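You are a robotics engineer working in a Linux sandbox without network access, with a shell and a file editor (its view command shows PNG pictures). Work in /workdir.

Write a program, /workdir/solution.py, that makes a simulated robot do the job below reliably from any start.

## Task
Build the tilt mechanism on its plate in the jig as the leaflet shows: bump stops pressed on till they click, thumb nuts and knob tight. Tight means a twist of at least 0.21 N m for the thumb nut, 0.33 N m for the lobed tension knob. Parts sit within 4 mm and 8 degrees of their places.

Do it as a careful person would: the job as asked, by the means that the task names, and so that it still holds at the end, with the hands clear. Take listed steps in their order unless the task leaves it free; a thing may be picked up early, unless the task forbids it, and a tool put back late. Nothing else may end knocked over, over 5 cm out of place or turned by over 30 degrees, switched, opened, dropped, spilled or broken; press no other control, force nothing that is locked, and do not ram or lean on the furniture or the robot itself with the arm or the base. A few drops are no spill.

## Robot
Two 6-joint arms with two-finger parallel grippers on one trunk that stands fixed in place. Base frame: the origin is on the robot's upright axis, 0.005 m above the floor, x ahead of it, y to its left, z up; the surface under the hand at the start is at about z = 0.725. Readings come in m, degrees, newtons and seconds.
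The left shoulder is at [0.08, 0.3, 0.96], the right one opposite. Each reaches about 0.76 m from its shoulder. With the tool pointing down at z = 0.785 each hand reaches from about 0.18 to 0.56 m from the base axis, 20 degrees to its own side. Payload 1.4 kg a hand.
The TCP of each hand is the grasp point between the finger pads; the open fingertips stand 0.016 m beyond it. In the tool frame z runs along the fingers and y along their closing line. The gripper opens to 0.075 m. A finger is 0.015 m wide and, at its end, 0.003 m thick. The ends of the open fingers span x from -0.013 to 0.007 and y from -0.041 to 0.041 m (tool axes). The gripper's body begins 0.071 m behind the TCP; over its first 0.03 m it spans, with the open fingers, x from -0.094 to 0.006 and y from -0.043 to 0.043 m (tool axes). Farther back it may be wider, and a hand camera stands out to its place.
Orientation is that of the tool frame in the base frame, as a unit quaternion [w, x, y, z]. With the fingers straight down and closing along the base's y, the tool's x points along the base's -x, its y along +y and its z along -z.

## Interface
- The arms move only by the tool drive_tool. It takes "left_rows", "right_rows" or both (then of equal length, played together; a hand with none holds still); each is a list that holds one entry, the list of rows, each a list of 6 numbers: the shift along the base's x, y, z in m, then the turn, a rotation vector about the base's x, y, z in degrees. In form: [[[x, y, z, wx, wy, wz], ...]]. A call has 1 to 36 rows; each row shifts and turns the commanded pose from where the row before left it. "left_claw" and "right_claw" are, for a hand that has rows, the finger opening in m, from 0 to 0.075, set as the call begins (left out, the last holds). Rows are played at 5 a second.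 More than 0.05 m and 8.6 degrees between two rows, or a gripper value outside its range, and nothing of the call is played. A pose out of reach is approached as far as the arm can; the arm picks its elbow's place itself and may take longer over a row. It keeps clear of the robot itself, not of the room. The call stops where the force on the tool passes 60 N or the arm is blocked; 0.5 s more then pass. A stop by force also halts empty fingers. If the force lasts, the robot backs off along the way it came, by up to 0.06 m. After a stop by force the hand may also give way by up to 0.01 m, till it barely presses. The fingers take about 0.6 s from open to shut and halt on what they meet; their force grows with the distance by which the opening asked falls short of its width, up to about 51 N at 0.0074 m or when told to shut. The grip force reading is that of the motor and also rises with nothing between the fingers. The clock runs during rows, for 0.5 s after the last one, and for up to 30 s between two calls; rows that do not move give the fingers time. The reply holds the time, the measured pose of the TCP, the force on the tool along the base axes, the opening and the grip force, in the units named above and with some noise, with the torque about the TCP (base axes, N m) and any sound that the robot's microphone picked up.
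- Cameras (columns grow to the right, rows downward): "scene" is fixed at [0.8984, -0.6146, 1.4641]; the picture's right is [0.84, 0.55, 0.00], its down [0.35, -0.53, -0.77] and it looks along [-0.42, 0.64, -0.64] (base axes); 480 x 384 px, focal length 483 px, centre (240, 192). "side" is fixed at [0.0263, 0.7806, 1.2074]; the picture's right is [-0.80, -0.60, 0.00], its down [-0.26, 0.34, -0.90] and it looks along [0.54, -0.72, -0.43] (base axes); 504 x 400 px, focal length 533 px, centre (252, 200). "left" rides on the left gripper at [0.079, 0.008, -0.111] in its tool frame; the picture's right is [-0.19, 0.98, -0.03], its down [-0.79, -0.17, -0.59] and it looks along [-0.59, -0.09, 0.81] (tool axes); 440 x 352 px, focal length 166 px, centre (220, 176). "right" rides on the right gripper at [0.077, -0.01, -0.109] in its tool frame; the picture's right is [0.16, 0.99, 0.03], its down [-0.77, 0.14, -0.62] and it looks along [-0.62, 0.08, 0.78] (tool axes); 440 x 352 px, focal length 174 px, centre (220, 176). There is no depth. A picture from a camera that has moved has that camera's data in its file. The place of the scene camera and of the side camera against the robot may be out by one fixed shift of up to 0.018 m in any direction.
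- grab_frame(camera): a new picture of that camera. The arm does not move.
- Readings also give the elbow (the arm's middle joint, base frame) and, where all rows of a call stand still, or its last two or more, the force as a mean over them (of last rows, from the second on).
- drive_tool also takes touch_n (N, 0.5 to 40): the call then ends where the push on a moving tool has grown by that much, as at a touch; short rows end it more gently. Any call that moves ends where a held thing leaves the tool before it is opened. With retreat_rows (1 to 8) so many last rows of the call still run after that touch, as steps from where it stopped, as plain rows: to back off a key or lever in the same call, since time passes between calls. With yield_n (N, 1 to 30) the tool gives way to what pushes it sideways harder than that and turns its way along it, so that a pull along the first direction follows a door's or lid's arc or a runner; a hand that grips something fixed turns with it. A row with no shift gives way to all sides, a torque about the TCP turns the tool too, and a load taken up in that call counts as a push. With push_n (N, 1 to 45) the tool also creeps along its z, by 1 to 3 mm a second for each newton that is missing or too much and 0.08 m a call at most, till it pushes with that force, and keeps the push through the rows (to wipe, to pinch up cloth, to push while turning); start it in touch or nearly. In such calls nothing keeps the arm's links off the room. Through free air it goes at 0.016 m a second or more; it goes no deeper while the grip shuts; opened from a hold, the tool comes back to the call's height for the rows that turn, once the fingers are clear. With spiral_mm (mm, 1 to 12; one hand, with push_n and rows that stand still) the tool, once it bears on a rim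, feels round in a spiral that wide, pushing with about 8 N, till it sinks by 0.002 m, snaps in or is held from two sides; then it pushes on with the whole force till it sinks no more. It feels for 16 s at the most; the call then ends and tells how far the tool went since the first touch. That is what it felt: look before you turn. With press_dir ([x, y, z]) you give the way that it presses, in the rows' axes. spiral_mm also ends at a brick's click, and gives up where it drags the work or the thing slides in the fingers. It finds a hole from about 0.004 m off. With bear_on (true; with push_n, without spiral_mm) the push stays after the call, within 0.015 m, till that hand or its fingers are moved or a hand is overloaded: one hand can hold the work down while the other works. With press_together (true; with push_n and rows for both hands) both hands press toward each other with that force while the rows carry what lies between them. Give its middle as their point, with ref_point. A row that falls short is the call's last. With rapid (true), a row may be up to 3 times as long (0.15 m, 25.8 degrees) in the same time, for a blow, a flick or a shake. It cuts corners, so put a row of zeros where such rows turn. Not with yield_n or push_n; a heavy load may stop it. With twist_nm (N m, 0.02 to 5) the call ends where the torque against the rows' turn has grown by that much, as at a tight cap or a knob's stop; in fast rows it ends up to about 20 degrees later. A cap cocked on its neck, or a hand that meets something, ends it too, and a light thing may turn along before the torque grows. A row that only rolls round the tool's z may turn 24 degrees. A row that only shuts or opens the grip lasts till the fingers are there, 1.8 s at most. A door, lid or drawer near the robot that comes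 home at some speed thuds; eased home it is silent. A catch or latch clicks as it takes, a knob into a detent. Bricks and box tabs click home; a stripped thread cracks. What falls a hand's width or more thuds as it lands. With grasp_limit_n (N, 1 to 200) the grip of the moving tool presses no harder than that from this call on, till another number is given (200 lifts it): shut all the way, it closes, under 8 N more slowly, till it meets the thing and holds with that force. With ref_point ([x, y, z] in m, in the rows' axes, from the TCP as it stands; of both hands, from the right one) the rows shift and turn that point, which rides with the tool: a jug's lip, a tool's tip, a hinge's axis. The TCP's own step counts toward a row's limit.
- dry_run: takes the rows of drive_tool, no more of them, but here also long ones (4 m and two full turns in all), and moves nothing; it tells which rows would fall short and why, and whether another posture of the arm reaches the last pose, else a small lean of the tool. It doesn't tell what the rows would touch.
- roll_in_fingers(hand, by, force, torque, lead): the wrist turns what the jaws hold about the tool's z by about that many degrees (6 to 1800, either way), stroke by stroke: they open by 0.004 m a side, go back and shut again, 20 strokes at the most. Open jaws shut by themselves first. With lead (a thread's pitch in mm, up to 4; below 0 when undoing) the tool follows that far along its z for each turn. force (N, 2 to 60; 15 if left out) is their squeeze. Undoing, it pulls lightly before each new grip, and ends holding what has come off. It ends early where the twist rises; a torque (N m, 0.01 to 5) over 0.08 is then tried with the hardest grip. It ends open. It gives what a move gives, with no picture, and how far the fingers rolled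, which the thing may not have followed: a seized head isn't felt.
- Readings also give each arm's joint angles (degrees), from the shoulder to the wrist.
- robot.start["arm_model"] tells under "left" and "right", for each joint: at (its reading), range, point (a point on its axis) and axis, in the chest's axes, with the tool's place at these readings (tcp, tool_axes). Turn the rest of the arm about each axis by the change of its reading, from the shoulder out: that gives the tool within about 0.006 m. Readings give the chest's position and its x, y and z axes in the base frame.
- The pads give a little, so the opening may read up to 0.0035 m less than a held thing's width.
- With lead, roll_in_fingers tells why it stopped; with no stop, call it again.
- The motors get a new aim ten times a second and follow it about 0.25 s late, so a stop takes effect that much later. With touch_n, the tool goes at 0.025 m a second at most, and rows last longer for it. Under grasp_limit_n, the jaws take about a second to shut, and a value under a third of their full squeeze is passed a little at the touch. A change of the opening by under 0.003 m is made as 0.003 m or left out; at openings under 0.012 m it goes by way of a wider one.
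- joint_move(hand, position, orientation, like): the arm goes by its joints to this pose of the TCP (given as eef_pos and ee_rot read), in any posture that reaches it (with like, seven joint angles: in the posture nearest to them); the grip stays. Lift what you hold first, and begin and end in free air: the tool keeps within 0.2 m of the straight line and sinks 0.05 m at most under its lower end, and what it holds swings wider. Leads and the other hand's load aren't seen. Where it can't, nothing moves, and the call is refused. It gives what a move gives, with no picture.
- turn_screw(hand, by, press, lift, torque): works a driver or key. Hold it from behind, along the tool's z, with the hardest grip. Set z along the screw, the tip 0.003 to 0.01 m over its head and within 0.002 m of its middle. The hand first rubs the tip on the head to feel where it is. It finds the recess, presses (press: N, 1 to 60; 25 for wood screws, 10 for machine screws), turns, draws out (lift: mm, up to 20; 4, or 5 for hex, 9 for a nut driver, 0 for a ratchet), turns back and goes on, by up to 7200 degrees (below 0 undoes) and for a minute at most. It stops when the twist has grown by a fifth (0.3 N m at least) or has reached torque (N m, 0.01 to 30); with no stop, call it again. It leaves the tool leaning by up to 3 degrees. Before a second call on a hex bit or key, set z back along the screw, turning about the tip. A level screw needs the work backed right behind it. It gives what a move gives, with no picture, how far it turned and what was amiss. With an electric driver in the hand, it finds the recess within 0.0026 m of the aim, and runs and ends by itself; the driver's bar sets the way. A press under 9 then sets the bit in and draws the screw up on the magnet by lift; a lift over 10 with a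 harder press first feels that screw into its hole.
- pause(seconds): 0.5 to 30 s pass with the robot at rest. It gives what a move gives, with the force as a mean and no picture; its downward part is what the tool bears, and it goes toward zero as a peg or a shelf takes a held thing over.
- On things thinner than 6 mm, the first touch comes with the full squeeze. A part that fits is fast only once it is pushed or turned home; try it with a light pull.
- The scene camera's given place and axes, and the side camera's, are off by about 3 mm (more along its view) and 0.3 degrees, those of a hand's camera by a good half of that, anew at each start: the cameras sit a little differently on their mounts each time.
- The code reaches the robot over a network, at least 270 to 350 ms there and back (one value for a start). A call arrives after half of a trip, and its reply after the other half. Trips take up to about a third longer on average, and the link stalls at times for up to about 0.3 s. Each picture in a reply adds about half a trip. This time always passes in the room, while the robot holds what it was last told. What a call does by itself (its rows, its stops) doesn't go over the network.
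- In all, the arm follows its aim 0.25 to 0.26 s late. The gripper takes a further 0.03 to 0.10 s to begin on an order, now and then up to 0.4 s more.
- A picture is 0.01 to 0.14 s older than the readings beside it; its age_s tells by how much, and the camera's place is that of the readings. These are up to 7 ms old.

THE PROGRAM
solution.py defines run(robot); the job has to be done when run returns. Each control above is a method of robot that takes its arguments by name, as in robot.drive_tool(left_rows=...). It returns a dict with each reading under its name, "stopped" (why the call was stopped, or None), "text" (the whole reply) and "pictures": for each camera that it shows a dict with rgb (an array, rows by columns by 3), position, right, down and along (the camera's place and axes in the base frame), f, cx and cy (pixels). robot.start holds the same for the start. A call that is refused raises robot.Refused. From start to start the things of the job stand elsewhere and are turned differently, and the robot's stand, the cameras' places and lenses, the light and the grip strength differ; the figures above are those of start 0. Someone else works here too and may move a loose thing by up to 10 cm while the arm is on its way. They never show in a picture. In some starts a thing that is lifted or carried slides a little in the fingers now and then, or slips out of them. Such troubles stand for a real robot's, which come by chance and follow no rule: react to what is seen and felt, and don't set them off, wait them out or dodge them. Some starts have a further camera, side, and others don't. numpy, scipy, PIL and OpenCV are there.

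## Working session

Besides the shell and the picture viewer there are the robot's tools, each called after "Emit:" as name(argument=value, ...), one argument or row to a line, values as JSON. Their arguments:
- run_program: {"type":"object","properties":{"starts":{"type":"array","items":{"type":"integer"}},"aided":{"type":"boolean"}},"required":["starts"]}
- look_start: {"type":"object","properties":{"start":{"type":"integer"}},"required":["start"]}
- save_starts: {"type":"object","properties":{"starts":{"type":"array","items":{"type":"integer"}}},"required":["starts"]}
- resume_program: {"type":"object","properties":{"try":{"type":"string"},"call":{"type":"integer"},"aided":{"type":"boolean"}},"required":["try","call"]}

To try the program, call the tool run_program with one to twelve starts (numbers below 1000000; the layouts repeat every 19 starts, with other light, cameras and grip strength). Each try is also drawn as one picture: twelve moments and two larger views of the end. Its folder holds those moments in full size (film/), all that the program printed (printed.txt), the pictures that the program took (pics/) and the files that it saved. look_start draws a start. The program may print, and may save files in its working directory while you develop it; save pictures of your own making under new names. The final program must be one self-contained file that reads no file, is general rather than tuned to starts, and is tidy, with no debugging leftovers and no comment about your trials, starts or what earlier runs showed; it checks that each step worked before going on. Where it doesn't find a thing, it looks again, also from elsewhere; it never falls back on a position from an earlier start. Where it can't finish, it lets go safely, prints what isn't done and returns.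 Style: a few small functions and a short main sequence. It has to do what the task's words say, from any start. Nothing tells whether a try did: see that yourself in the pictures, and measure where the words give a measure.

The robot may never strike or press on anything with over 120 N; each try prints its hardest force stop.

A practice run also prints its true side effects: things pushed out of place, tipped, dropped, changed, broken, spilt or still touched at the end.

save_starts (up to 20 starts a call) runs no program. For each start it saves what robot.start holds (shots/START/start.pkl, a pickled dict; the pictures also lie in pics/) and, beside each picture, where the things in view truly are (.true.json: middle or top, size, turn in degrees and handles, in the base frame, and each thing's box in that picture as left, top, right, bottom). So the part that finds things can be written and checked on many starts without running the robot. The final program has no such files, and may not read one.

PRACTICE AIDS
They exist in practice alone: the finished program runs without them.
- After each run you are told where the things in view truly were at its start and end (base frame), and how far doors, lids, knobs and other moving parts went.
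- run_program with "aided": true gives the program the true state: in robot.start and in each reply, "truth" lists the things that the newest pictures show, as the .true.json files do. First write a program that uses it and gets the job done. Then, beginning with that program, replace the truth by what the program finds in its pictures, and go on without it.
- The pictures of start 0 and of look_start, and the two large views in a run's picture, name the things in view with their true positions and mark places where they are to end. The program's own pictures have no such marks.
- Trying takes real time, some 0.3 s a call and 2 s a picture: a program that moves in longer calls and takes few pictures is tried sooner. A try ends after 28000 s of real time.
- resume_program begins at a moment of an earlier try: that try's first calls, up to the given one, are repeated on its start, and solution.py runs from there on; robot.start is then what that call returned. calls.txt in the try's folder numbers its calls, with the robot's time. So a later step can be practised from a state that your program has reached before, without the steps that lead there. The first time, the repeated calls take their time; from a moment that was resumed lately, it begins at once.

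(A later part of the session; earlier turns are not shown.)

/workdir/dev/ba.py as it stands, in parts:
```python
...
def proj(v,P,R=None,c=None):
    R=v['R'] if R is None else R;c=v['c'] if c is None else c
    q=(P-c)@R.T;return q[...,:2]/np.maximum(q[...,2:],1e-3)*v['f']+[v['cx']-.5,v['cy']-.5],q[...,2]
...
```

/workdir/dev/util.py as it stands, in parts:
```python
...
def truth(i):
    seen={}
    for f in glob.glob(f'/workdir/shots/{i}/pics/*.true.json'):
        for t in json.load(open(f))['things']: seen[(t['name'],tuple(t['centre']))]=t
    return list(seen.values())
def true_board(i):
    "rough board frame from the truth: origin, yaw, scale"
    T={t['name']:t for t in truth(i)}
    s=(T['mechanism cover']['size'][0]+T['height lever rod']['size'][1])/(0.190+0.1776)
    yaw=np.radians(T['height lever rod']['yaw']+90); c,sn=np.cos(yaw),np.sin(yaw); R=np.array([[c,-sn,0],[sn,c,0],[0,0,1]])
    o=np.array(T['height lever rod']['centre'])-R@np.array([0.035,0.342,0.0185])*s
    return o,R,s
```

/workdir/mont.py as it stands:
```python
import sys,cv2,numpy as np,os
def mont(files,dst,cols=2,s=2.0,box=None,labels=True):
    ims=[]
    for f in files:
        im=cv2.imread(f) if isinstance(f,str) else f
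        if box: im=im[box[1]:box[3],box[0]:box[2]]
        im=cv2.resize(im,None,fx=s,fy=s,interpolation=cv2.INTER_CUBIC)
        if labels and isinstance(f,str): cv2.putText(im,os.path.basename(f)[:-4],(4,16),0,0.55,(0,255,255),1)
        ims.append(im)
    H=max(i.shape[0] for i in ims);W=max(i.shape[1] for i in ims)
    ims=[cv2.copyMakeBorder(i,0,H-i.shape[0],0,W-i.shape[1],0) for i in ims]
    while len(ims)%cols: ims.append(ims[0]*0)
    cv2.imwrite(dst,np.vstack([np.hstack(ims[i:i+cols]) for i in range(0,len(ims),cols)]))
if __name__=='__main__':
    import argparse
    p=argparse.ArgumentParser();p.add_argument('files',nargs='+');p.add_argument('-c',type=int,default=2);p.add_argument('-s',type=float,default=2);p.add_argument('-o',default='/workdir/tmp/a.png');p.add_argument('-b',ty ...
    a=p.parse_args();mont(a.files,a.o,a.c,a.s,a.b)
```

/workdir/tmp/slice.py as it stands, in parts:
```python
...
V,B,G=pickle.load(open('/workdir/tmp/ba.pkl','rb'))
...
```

View /workdir/tmp/a.png

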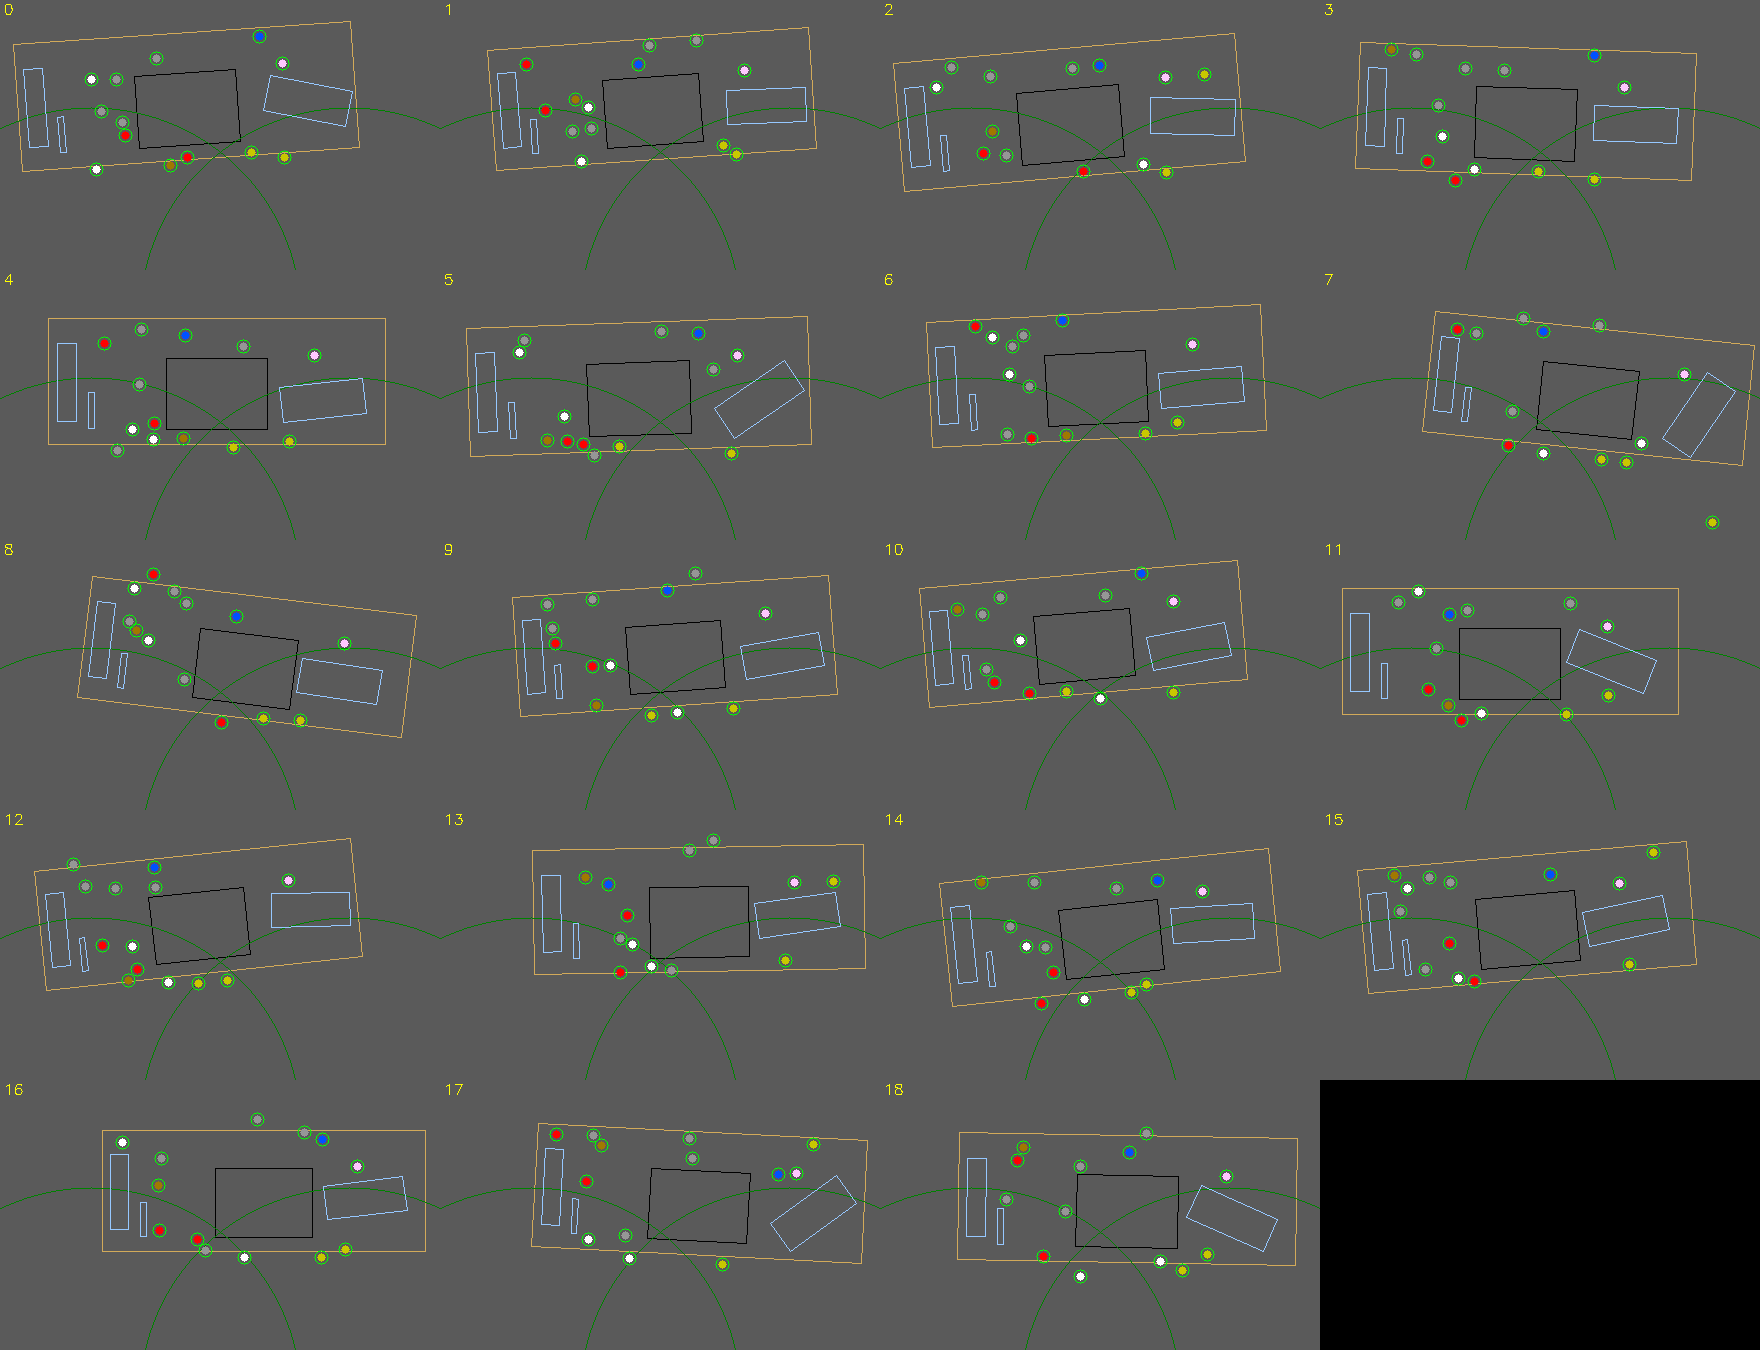

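```bash
cd /workdir && export OMP_NUM_THREADS=1 && python - <<'E'
import sys;sys.path.insert(0,'dev')
from util import *
for i in range(19):
    o,R,s=true_board(i);o=o+R@[.009,0,0];s*=.9583;out=[]
    for t in truth(i):
        c=np.array(t['centre']);j=R.T@(c-o)/s*1e3
        if t['name'] in('mechanism cover',): 
            if t['tilt']>2: out.append('COVER t%d'%t['tilt'])
            continue
        if j[0]>172: out.append('FAR %s d%.3f j%d t%d z%d'%(t['name'].split()[-1],np.hypot(c[0]-.06,abs(c[1])-.3),j[0],t['tilt'],j[2]))
        elif j[0]<-110: out.append('%s j%d t%d z%d'%(t['name'].split()[-1],j[0],t['tilt'],j[2]))
        elif t['tilt']>2: out.append('(%s t%d z%d)'%(t['name'].split()[-1],t['tilt'],j[2]))
    print(i,np.round(o[:2],2),'; '.join(out))
E
python mont.py start0/pics/000_side.png -b 200 0 504 170 -s 5 -c 1
```

```text
0 [0.54 0.08] bush j-127 t0 z-1; (pin t9 z19); spring j-129 t0 z-4; (stop t90 z8); stop j-115 t90 z8; nut j-131 t0 z-5; nut j-112 t0 z7
1 [0.54 0.02] bush j-111 t0 z11; (pin t9 z19); (stop t90 z8); (stop t90 z8); nut j-122 t0 z7
2 [0.51 0.07] (pin t9 z19); stop j-111 t90 z8; (stop t90 z8); nut j-130 t0 z-4
3 [0.51 0.03] bush j-113 t0 z12; (pin t9 z19); stop j-141 t0 z-1; (stop t90 z9); nut j-111 t0 z7; nut j-127 t0 z-5
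4 [0.51 0.01] (pin t9 z19); sleeve j-135 t0 z3; (stop t90 z8); (stop t90 z8); nut j-112 t0 z7; nut j-128 t34 z-2
5 [0.5  0.05] (pin t9 z19); sleeve j-129 t0 z4; (stop t90 z9); (stop t90 z9); nut j-110 t0 z7; nut j-134 t0 z-4
6 [0.52 0.01] (pin t9 z19); stop j-110 t90 z7; (stop t90 z7); nut j-112 t0 z5
7 [ 0.49 -0.11] bush j-142 t0 z-1; (pin t9 z19); FAR sleeve d0.630 j189 t0 z3; FAR sleeve d0.678 j186 t0 z3; COVER t6; stop j-132 t138 z0; (stop t90 z8); nut j-141 t0 z-5; nut j-142 t0 z-5; nut j-269 t0 z-5
8 [ 0.5  -0.06] (pin t9 z19); stop j-137 t90 z-3; FAR stop d0.673 j201 t90 z-3; nut j-115 t0 z6
9 [ 0.52 -0.04] bush j-139 t0 z0; (pin t9 z19); FAR sleeve d0.694 j206 t90 z-4; (stop t90 z8); (stop t90 z8); nut j-142 t0 z-4; nut j-139 t0 z-4
10 [0.55 0.04] bush j-133 t35 z3; (pin t9 z19); (stop t90 z8); (stop t90 z8); nut j-134 t0 z-5
11 [0.51 0.07] FAR bush d0.618 j172 t0 z11; bush j-116 t0 z11; (pin t9 z19); stop j-133 t90 z-4; (stop t90 z8); nut j-119 t0 z7
12 [0.53 0.05] bush j-133 t0 z-1; (pin t9 z19); spring j-116 t0 z7; FAR sleeve d0.613 j188 t0 z3; (stop t90 z8); (stop t90 z8); nut j-142 t0 z-5; nut j-144 t0 z-5
13 [ 0.54 -0.09] (pin t9 z19); sleeve j-115 t0 z16; FAR sleeve d0.684 j174 t0 z16; FAR sleeve d0.690 j197 t90 z-4; stop j-117 t88 z8; (stop t89 z8)
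14 [ 0.5  -0.03] bush j-137 t0 z0; (pin t9 z19); stop j-135 t180 z-1; (stop t90 z8); nut j-132 t0 z-4; nut j-115 t0 z6
15 [0.52 0.03] (pin t9 z19); (stop t90 z8); stop j-112 t90 z8
16 [ 0.51 -0.1 ] bush j-136 t90 z-5; (pin t9 z19); sleeve j-117 t0 z15; FAR sleeve d0.624 j173 t0 z15; FAR sleeve d0.679 j205 t90 z-5; (stop t90 z8); (stop t90 z8); nut j-135 t0 z-5; nut j-114 t0 z6
17 [ 0.51 -0.09] bush j-135 t0 z0; (pin t9 z19); (stop t90 z8); (stop t90 z8); nut j-138 t0 z-4
18 [ 0.49 -0.06] bush j-154 t90 z0; bush j-116 t0 z11; (pin t9 z19); FAR sleeve d0.643 j185 t0 z3; (stop t89 z8); stop j-110 t89 z8; nut j-136 t0 z-5
```

View /workdir/tmp/a.png

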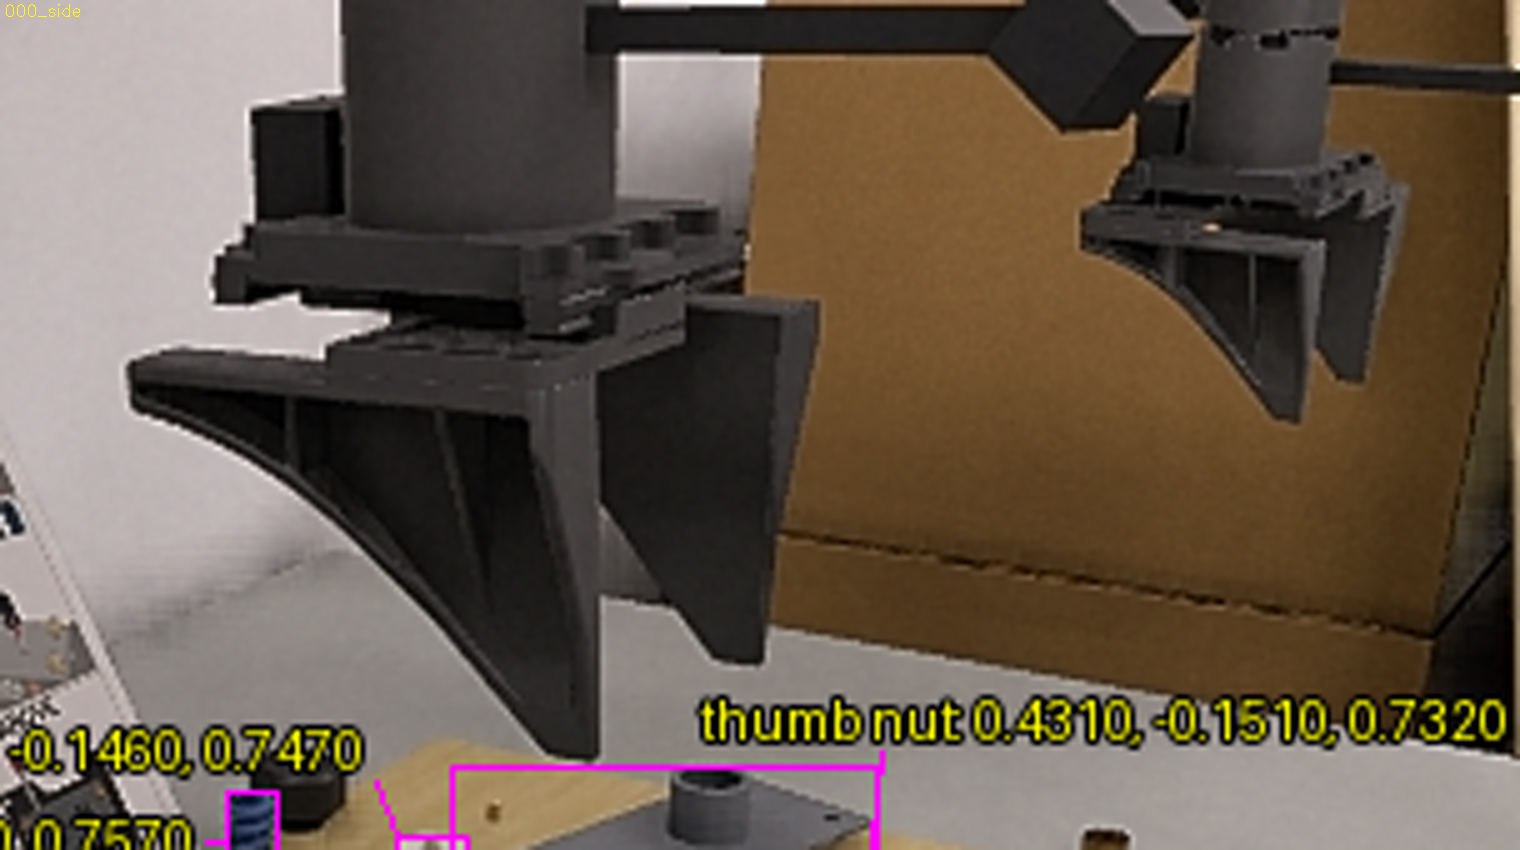

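```bash
cd /workdir && export OMP_NUM_THREADS=1 && cat > tmp/s3.py <<'E'
import sys;sys.path.insert(0,'/workdir/tmp')
from slice import *
rows=[]
for st in (0,3,7,9,13,16):
    o,Rb,s=B[st];ims=[]
    for t in sorted(truth(st),key=lambda t:t['name']):
        if t['name'] in('mechanism cover','height lever rod','pivot pin'): continue
        c=Rb.T@(np.array(t['centre'])-o)/s;best=[]
        for v in V:
            if v['start']!=st or not v['hand'] or v['n']<25 or '006_' in v['file']: continue
            u,z=proj(v,c)
            if z>.03 and 12<u[0]<428 and 12<u[1]<140: best.append((z,u,v))
        best.sort(key=lambda b:b[0]);col=[]
        for z,u,v in best[:2]:
            r=v['f']*.024/z;k=130/(2*r);M=np.array([[-k,0,65+k*u[0]],[0,-k,65+k*u[1]]])
            im=cv2.warpAffine(v['rgb'][...,::-1],M,(130,130),flags=cv2.INTER_CUBIC);cv2.putText(im,'%.2f'%z,(2,11),0,.4,(0,255,255));col.append(im)
        while len(col)<2: col.append(np.zeros((130,130,3),'u1'))
        ims.append(np.vstack(col))
    while len(ims)<14: ims.append(ims[0]*0)
    rows+=ims[:14]
mont(rows,'/workdir/tmp/a.png',14,1)
E
python tmp/s3.py
```

```text
(no output)
```

View /workdir/tmp/a.png

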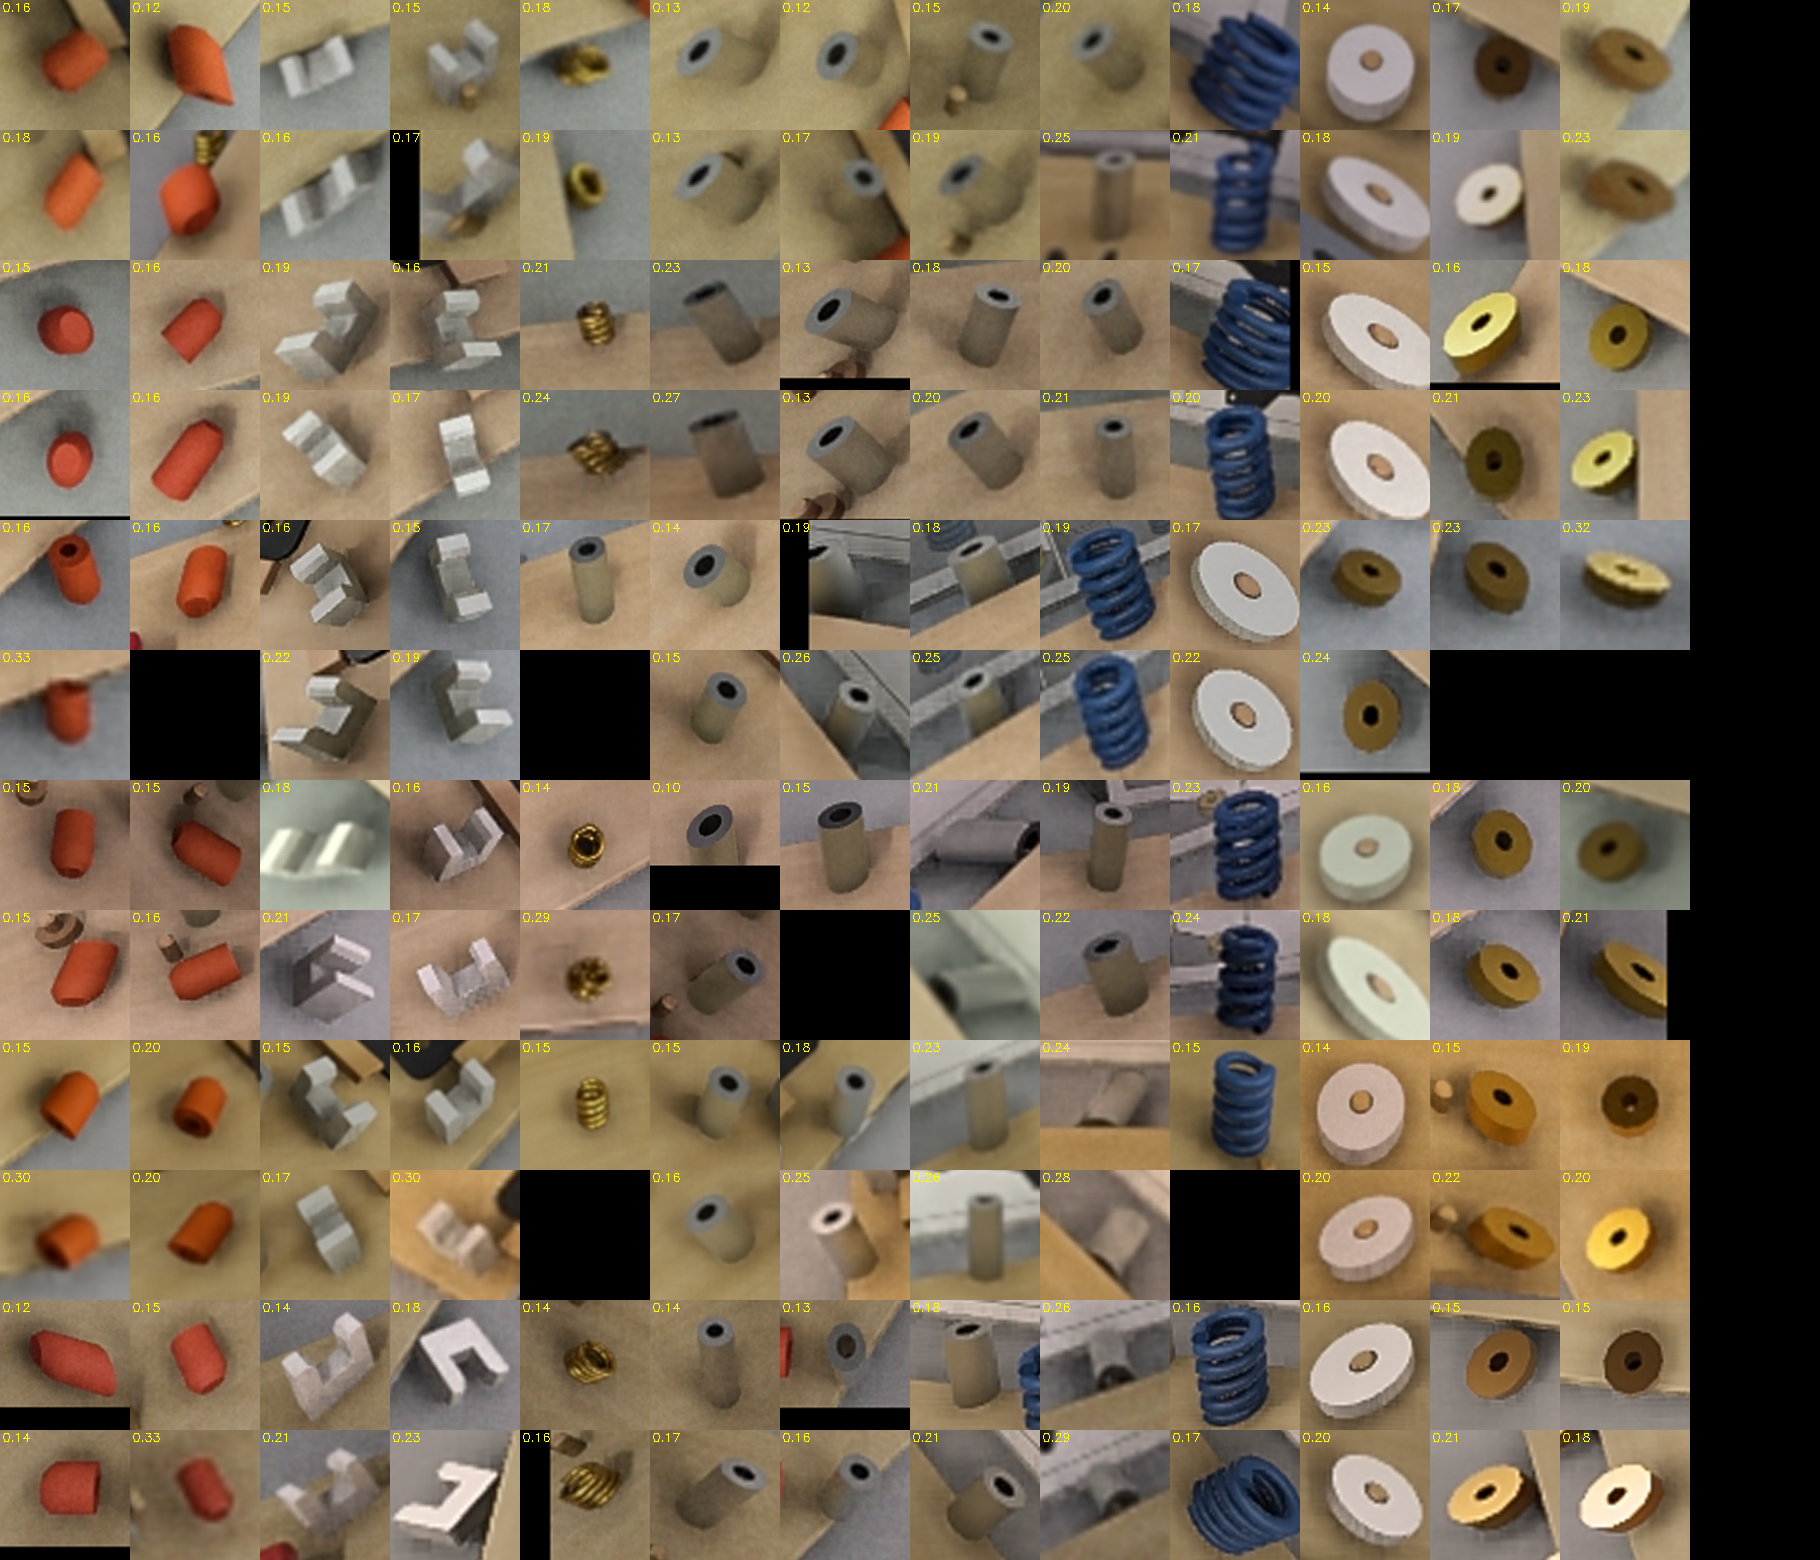

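```bash
mkdir -p /workdir/src && cd /workdir && cat > src/a_geometry.py <<'E'
"""Build the tilt mechanism in its jig with two arms and their hand cameras.

Lengths are in mm and angles in degrees. A pose is a 4 x 4 matrix in the base frame.
"""
import cv2
import numpy as np
from scipy.ndimage import gaussian_filter1d
from scipy.spatial.transform import Rotation

inv, norm = np.linalg.inv, np.linalg.norm
X, Y, Z = np.eye(3)


class Failed(Exception):
    """A step did not work."""


# ---------------------------------------------------------------- poses

def shift(vector):
    vector = np.asarray(vector, float)
    pose = np.tile(np.eye(4), vector.shape[:-1] + (1, 1))
    pose[..., :3, 3] = vector
    return pose


def turn(axis, angle=1.0):
    vector = np.asarray(angle, float)[..., None] * axis
    pose = shift(0 * vector)
    matrix = Rotation.from_rotvec(vector.reshape(-1, 3), degrees=True).as_matrix()
    pose[..., :3, :3] = matrix.reshape(vector.shape + (3,))
    return pose


def place_of(pose):
    return pose[..., :3, 3]


def turn_of(pose):
    return Rotation.from_matrix(pose[..., :3, :3]).as_rotvec(degrees=True)


def carry(pose, points):
    """Points given in a pose's own frame, as seen from outside it."""
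    points = np.asarray(points, float)
    if pose.ndim == 2:
        return points @ pose[:3, :3].T + pose[:3, 3]
    return points @ np.swapaxes(pose[..., :3, :3], -1, -2) + pose[..., None, :3, 3]


def nudge(step):
    """The pose of a shift and a rotation vector, given as six numbers."""
    return shift(step[:3]) @ turn(np.asarray(step[3:], float))


def step_between(start, end):
    """The shift and the rotation vector, in base axes, from one pose to another."""
    return np.concatenate([place_of(end) - place_of(start), turn_of(end @ inv(start))], -1)


def unit(vector):
    return vector / (norm(vector, axis=-1, keepdims=True) + 1e-12)


def heading_of(vector):
    return np.degrees(np.arctan2(vector[..., 1], vector[..., 0]))


def tool_pose(place, heading, lean):
    """Fingers down, swung forward by lean; their closing line lies level, across the heading."""
    return shift(place) @ turn(Z, heading) @ turn(Y, 180 - np.asarray(lean))


# ---------------------------------------------------------------- the arm

SHOULDER = {"left": np.array([60., 300, 960]), "right": np.array([60., -300, 960])}
JOINT_AXES = np.array([Z, Y, Y, Y, X, Z])
LINKS = np.array([[20., 0, 0], [0, 0, 264], [-60, 0, 245], [0, 0, 74], [0, 0, 0], [44, 0, 167]])
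JOINT_LOW, JOINT_HIGH = np.array([[-120, -88, 22, -88, -88, -118], [120, 118, 175, 88, 88, 118]])


def link_poses(side, angles):
    """The pose at the end of each link; the last one is the tool's."""
    poses = [shift(SHOULDER[side])]
    for link in turn(JOINT_AXES, angles) @ shift(LINKS):
        poses.append(poses[-1] @ link)
    return np.array(poses[1:])


def joint_angles(side, pose):
    """Inverse kinematics of one or many poses; out of reach, the elbow comes out straight."""
    wrist = place_of(pose @ shift(-LINKS[5])) - SHOULDER[side]
    swing = heading_of(wrist)
    axes = (turn(Z, -swing) @ pose)[..., :3, :3]
    pitch = (np.arctan2(axes[..., 0, 2], axes[..., 2, 2]) + 0.5) % (2 * np.pi) - 0.5
    bend = -np.arcsin(np.clip(axes[..., 1, 2], -1, 1))
    roll = np.arctan2(axes[..., 1, 0], axes[..., 1, 1])
    out = norm(wrist[..., :2], axis=-1) - LINKS[0, 0] - LINKS[3, 2] * np.sin(pitch)
    up = wrist[..., 2] - LINKS[3, 2] * np.cos(pitch)
    upper, fore = norm(LINKS[1]), norm(LINKS[2])
    elbow = np.arccos(np.clip((out ** 2 + up ** 2 - upper ** 2 - fore ** 2) / (2 * upper * fore), -1, 1))
    lift = np.arctan2(out, up) - np.arctan2(fore * np.sin(elbow), upper + fore * np.cos(elbow))
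    elbow = elbow + np.arctan2(-LINKS[2, 0], LINKS[2, 2])
    return np.degrees(np.stack([np.radians(swing), lift, elbow, pitch - lift - elbow, bend, roll], -1))


def gravity_torques(side, angles):
    """Rough load on each joint in N m, which is what makes the arm sag."""
    poses = link_poses(side, angles)
    ends = place_of(poses)
    centres = np.array([(ends[0] + ends[1]) / 2, (ends[1] + ends[2]) / 2, ends[3], ends[3] + 70 * poses[5, :3, 2]])
    weights, borne_by = np.array([12, 12, 5, 8]), np.array([1, 2, 3, 5])
    torques = np.zeros(6)
    for joint in range(1, 6):
        moment = (weights * (borne_by >= joint)) @ (centres - ends[joint - 1]) / 1000
        torques[joint] = np.cross(Z, moment) @ poses[joint - 1, :3, :3] @ JOINT_AXES[joint]
    return torques
E
cat > tmp/t1.py <<'E'
import sys,pickle,time;sys.path.insert(0,'/workdir/src')
from a_geometry import *
np.set_printoptions(precision=2,suppress=True)
log=pickle.load(open('runs/005_start3/log.pkl','rb'))
for l in log[:60:5]:
    r=l[-1]
    if 'left_eef_pos' not in r: continue
    for h in('left','right'):
        T=shift(np.array(r[h+'_eef_pos'])*1e3);T[:3,:3]=Rotation.from_quat(r[h+'_ee_rot'],scalar_first=True).as_matrix()
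        q=joint_angles(h,T);print(h,q,np.delete(r[h+'_joint angles'],2),step_between(T,link_poses(h,q)[-1]).round(2),gravity_torques(h,q))
t=time.time()
for i in range(100): link_poses(h,q)
print((time.time()-t)*10,'ms');import scipy;print(scipy.__version__,cv2.__version__)
s=pickle.load(open('shots/3/start.pkl','rb'));print(s.keys());print({k:v for k,v in s['pictures']['left'].items() if k!='rgb'})
E
OMP_NUM_THREADS=1 python tmp/t1.py
```

```text
left [45.8  23.46 82.77 73.35 -0.72 45.69] [-45.8  23.5  82.9  73.3  90.7 -45.7] [-0.  0.  0. -0.  0. -0.] [ 0.    8.06  4.8   0.01  0.01 -0.  ]
right [-25.49  25.21  80.77  73.46   0.63 -25.49] [-25.5  25.3  80.8  73.4  90.6 -25.5] [ 0.  0.  0. -0. -0.  0.] [ 0.    8.29  4.8   0.01 -0.01 -0.  ]
left [ 2.66 59.66 56.12 64.78  0.13 45.84] [ -2.6  59.8  56.1  64.7  89.9 -45.9] [ 0.  0. -0.  0. -0. -0.] [ 0.   11.74  4.67 -0.01 -0.    0.  ]
right [-31.47   7.99 102.13  65.2    0.05  -1.42] [-31.5   8.  102.2  65.1  90.   -1.5] [ 0.  0.  0.  0.  0. -0.] [ 0.    6.02  4.89  0.12 -0.    0.  ]
left [-19.31  58.85  33.76  71.29   0.07   0.1 ] [19.3 58.8 34.  71.1 90.  -0.1] [-0.  0.  0.  0.  0.  0.] [ 0.   12.13  5.12  0.42 -0.    0.  ]
right [-31.44   8.   102.12  65.2    0.06  -1.4 ] [-31.5   8.  102.2  65.1  90.   -1.5] [0. 0. 0. 0. 0. 0.] [ 0.    6.03  4.89  0.12 -0.   -0.  ]
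left [-22.5   63.97  41.28  49.39  -9.8  -19.23] [22.5 64.  41.3 49.3 99.9 19.2] [ 0.  0.  0.  0.  0. -0.] [ 0.   12.79  5.44  0.65  0.09  0.  ]
right [-31.44   8.   102.12  65.2    0.06  -1.4 ] [-31.5   8.  102.2  65.1  90.   -1.5] [0. 0. 0. 0. 0. 0.] [ 0.    6.03  4.89  0.12 -0.   -0.  ]
left [ 32.07   6.47 103.59  64.61  -0.17   2.03] [-32.1   6.6 103.7  64.5  90.1  -2. ] [ 0. -0.  0.  0. -0.  0.] [ 0.    5.83  4.9   0.14  0.   -0.  ]
right [ 13.11  66.92  34.46  78.06  -1.72 -46.37] [ 13.1  66.8  34.8  77.8  88.3 -46.3] [ 0.  0.  0. -0.  0. -0.] [ 0.   12.33  4.8   0.01  0.02  0.  ]
left [ 32.07   6.47 103.59  64.61  -0.17   2.03] [-32.1   6.6 103.7  64.5  90.1  -2. ] [ 0. -0.  0.  0. -0.  0.] [ 0.    5.83  4.9   0.14  0.   -0.  ]
right [36.96 59.83 40.03 55.88 24.35 43.78] [ 36.9  60.   39.8  55.9 114.3  43.7] [ 0. -0. -0. -0.  0. -0.] [ 0.   12.46  5.39  0.61 -0.21  0.  ]
0.027840137481689453 ms
1.16.1 4.12.0
dict_keys(['stopped', 'text', 't', 'left_eef_pos', 'left_ee_rot', 'left_force', 'left_ft_torque', 'left_gripper_width', 'left_grip_force', 'left_joint angles', 'left_elbow', 'right_eef_pos', 'right_ee_rot', 'right_force', 'right_ft_torque', 'right_gripper_width', 'right_grip_force', 'right_joint angles', 'right_elbow', 'chest position', 'chest axes', 'pictures', 'arm_model'])
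{'position': array([0.2 , 0.58, 1.06]), 'right': array([0.07, 1.  , 0.05]), 'down': array([ 0.83, -0.08,  0.55]), 'along': array([ 0.55,  0.  , -0.84]), 'f': 191.6, 'cx': 220.0, 'cy': 176.0, 'age_s': 0.047}
```

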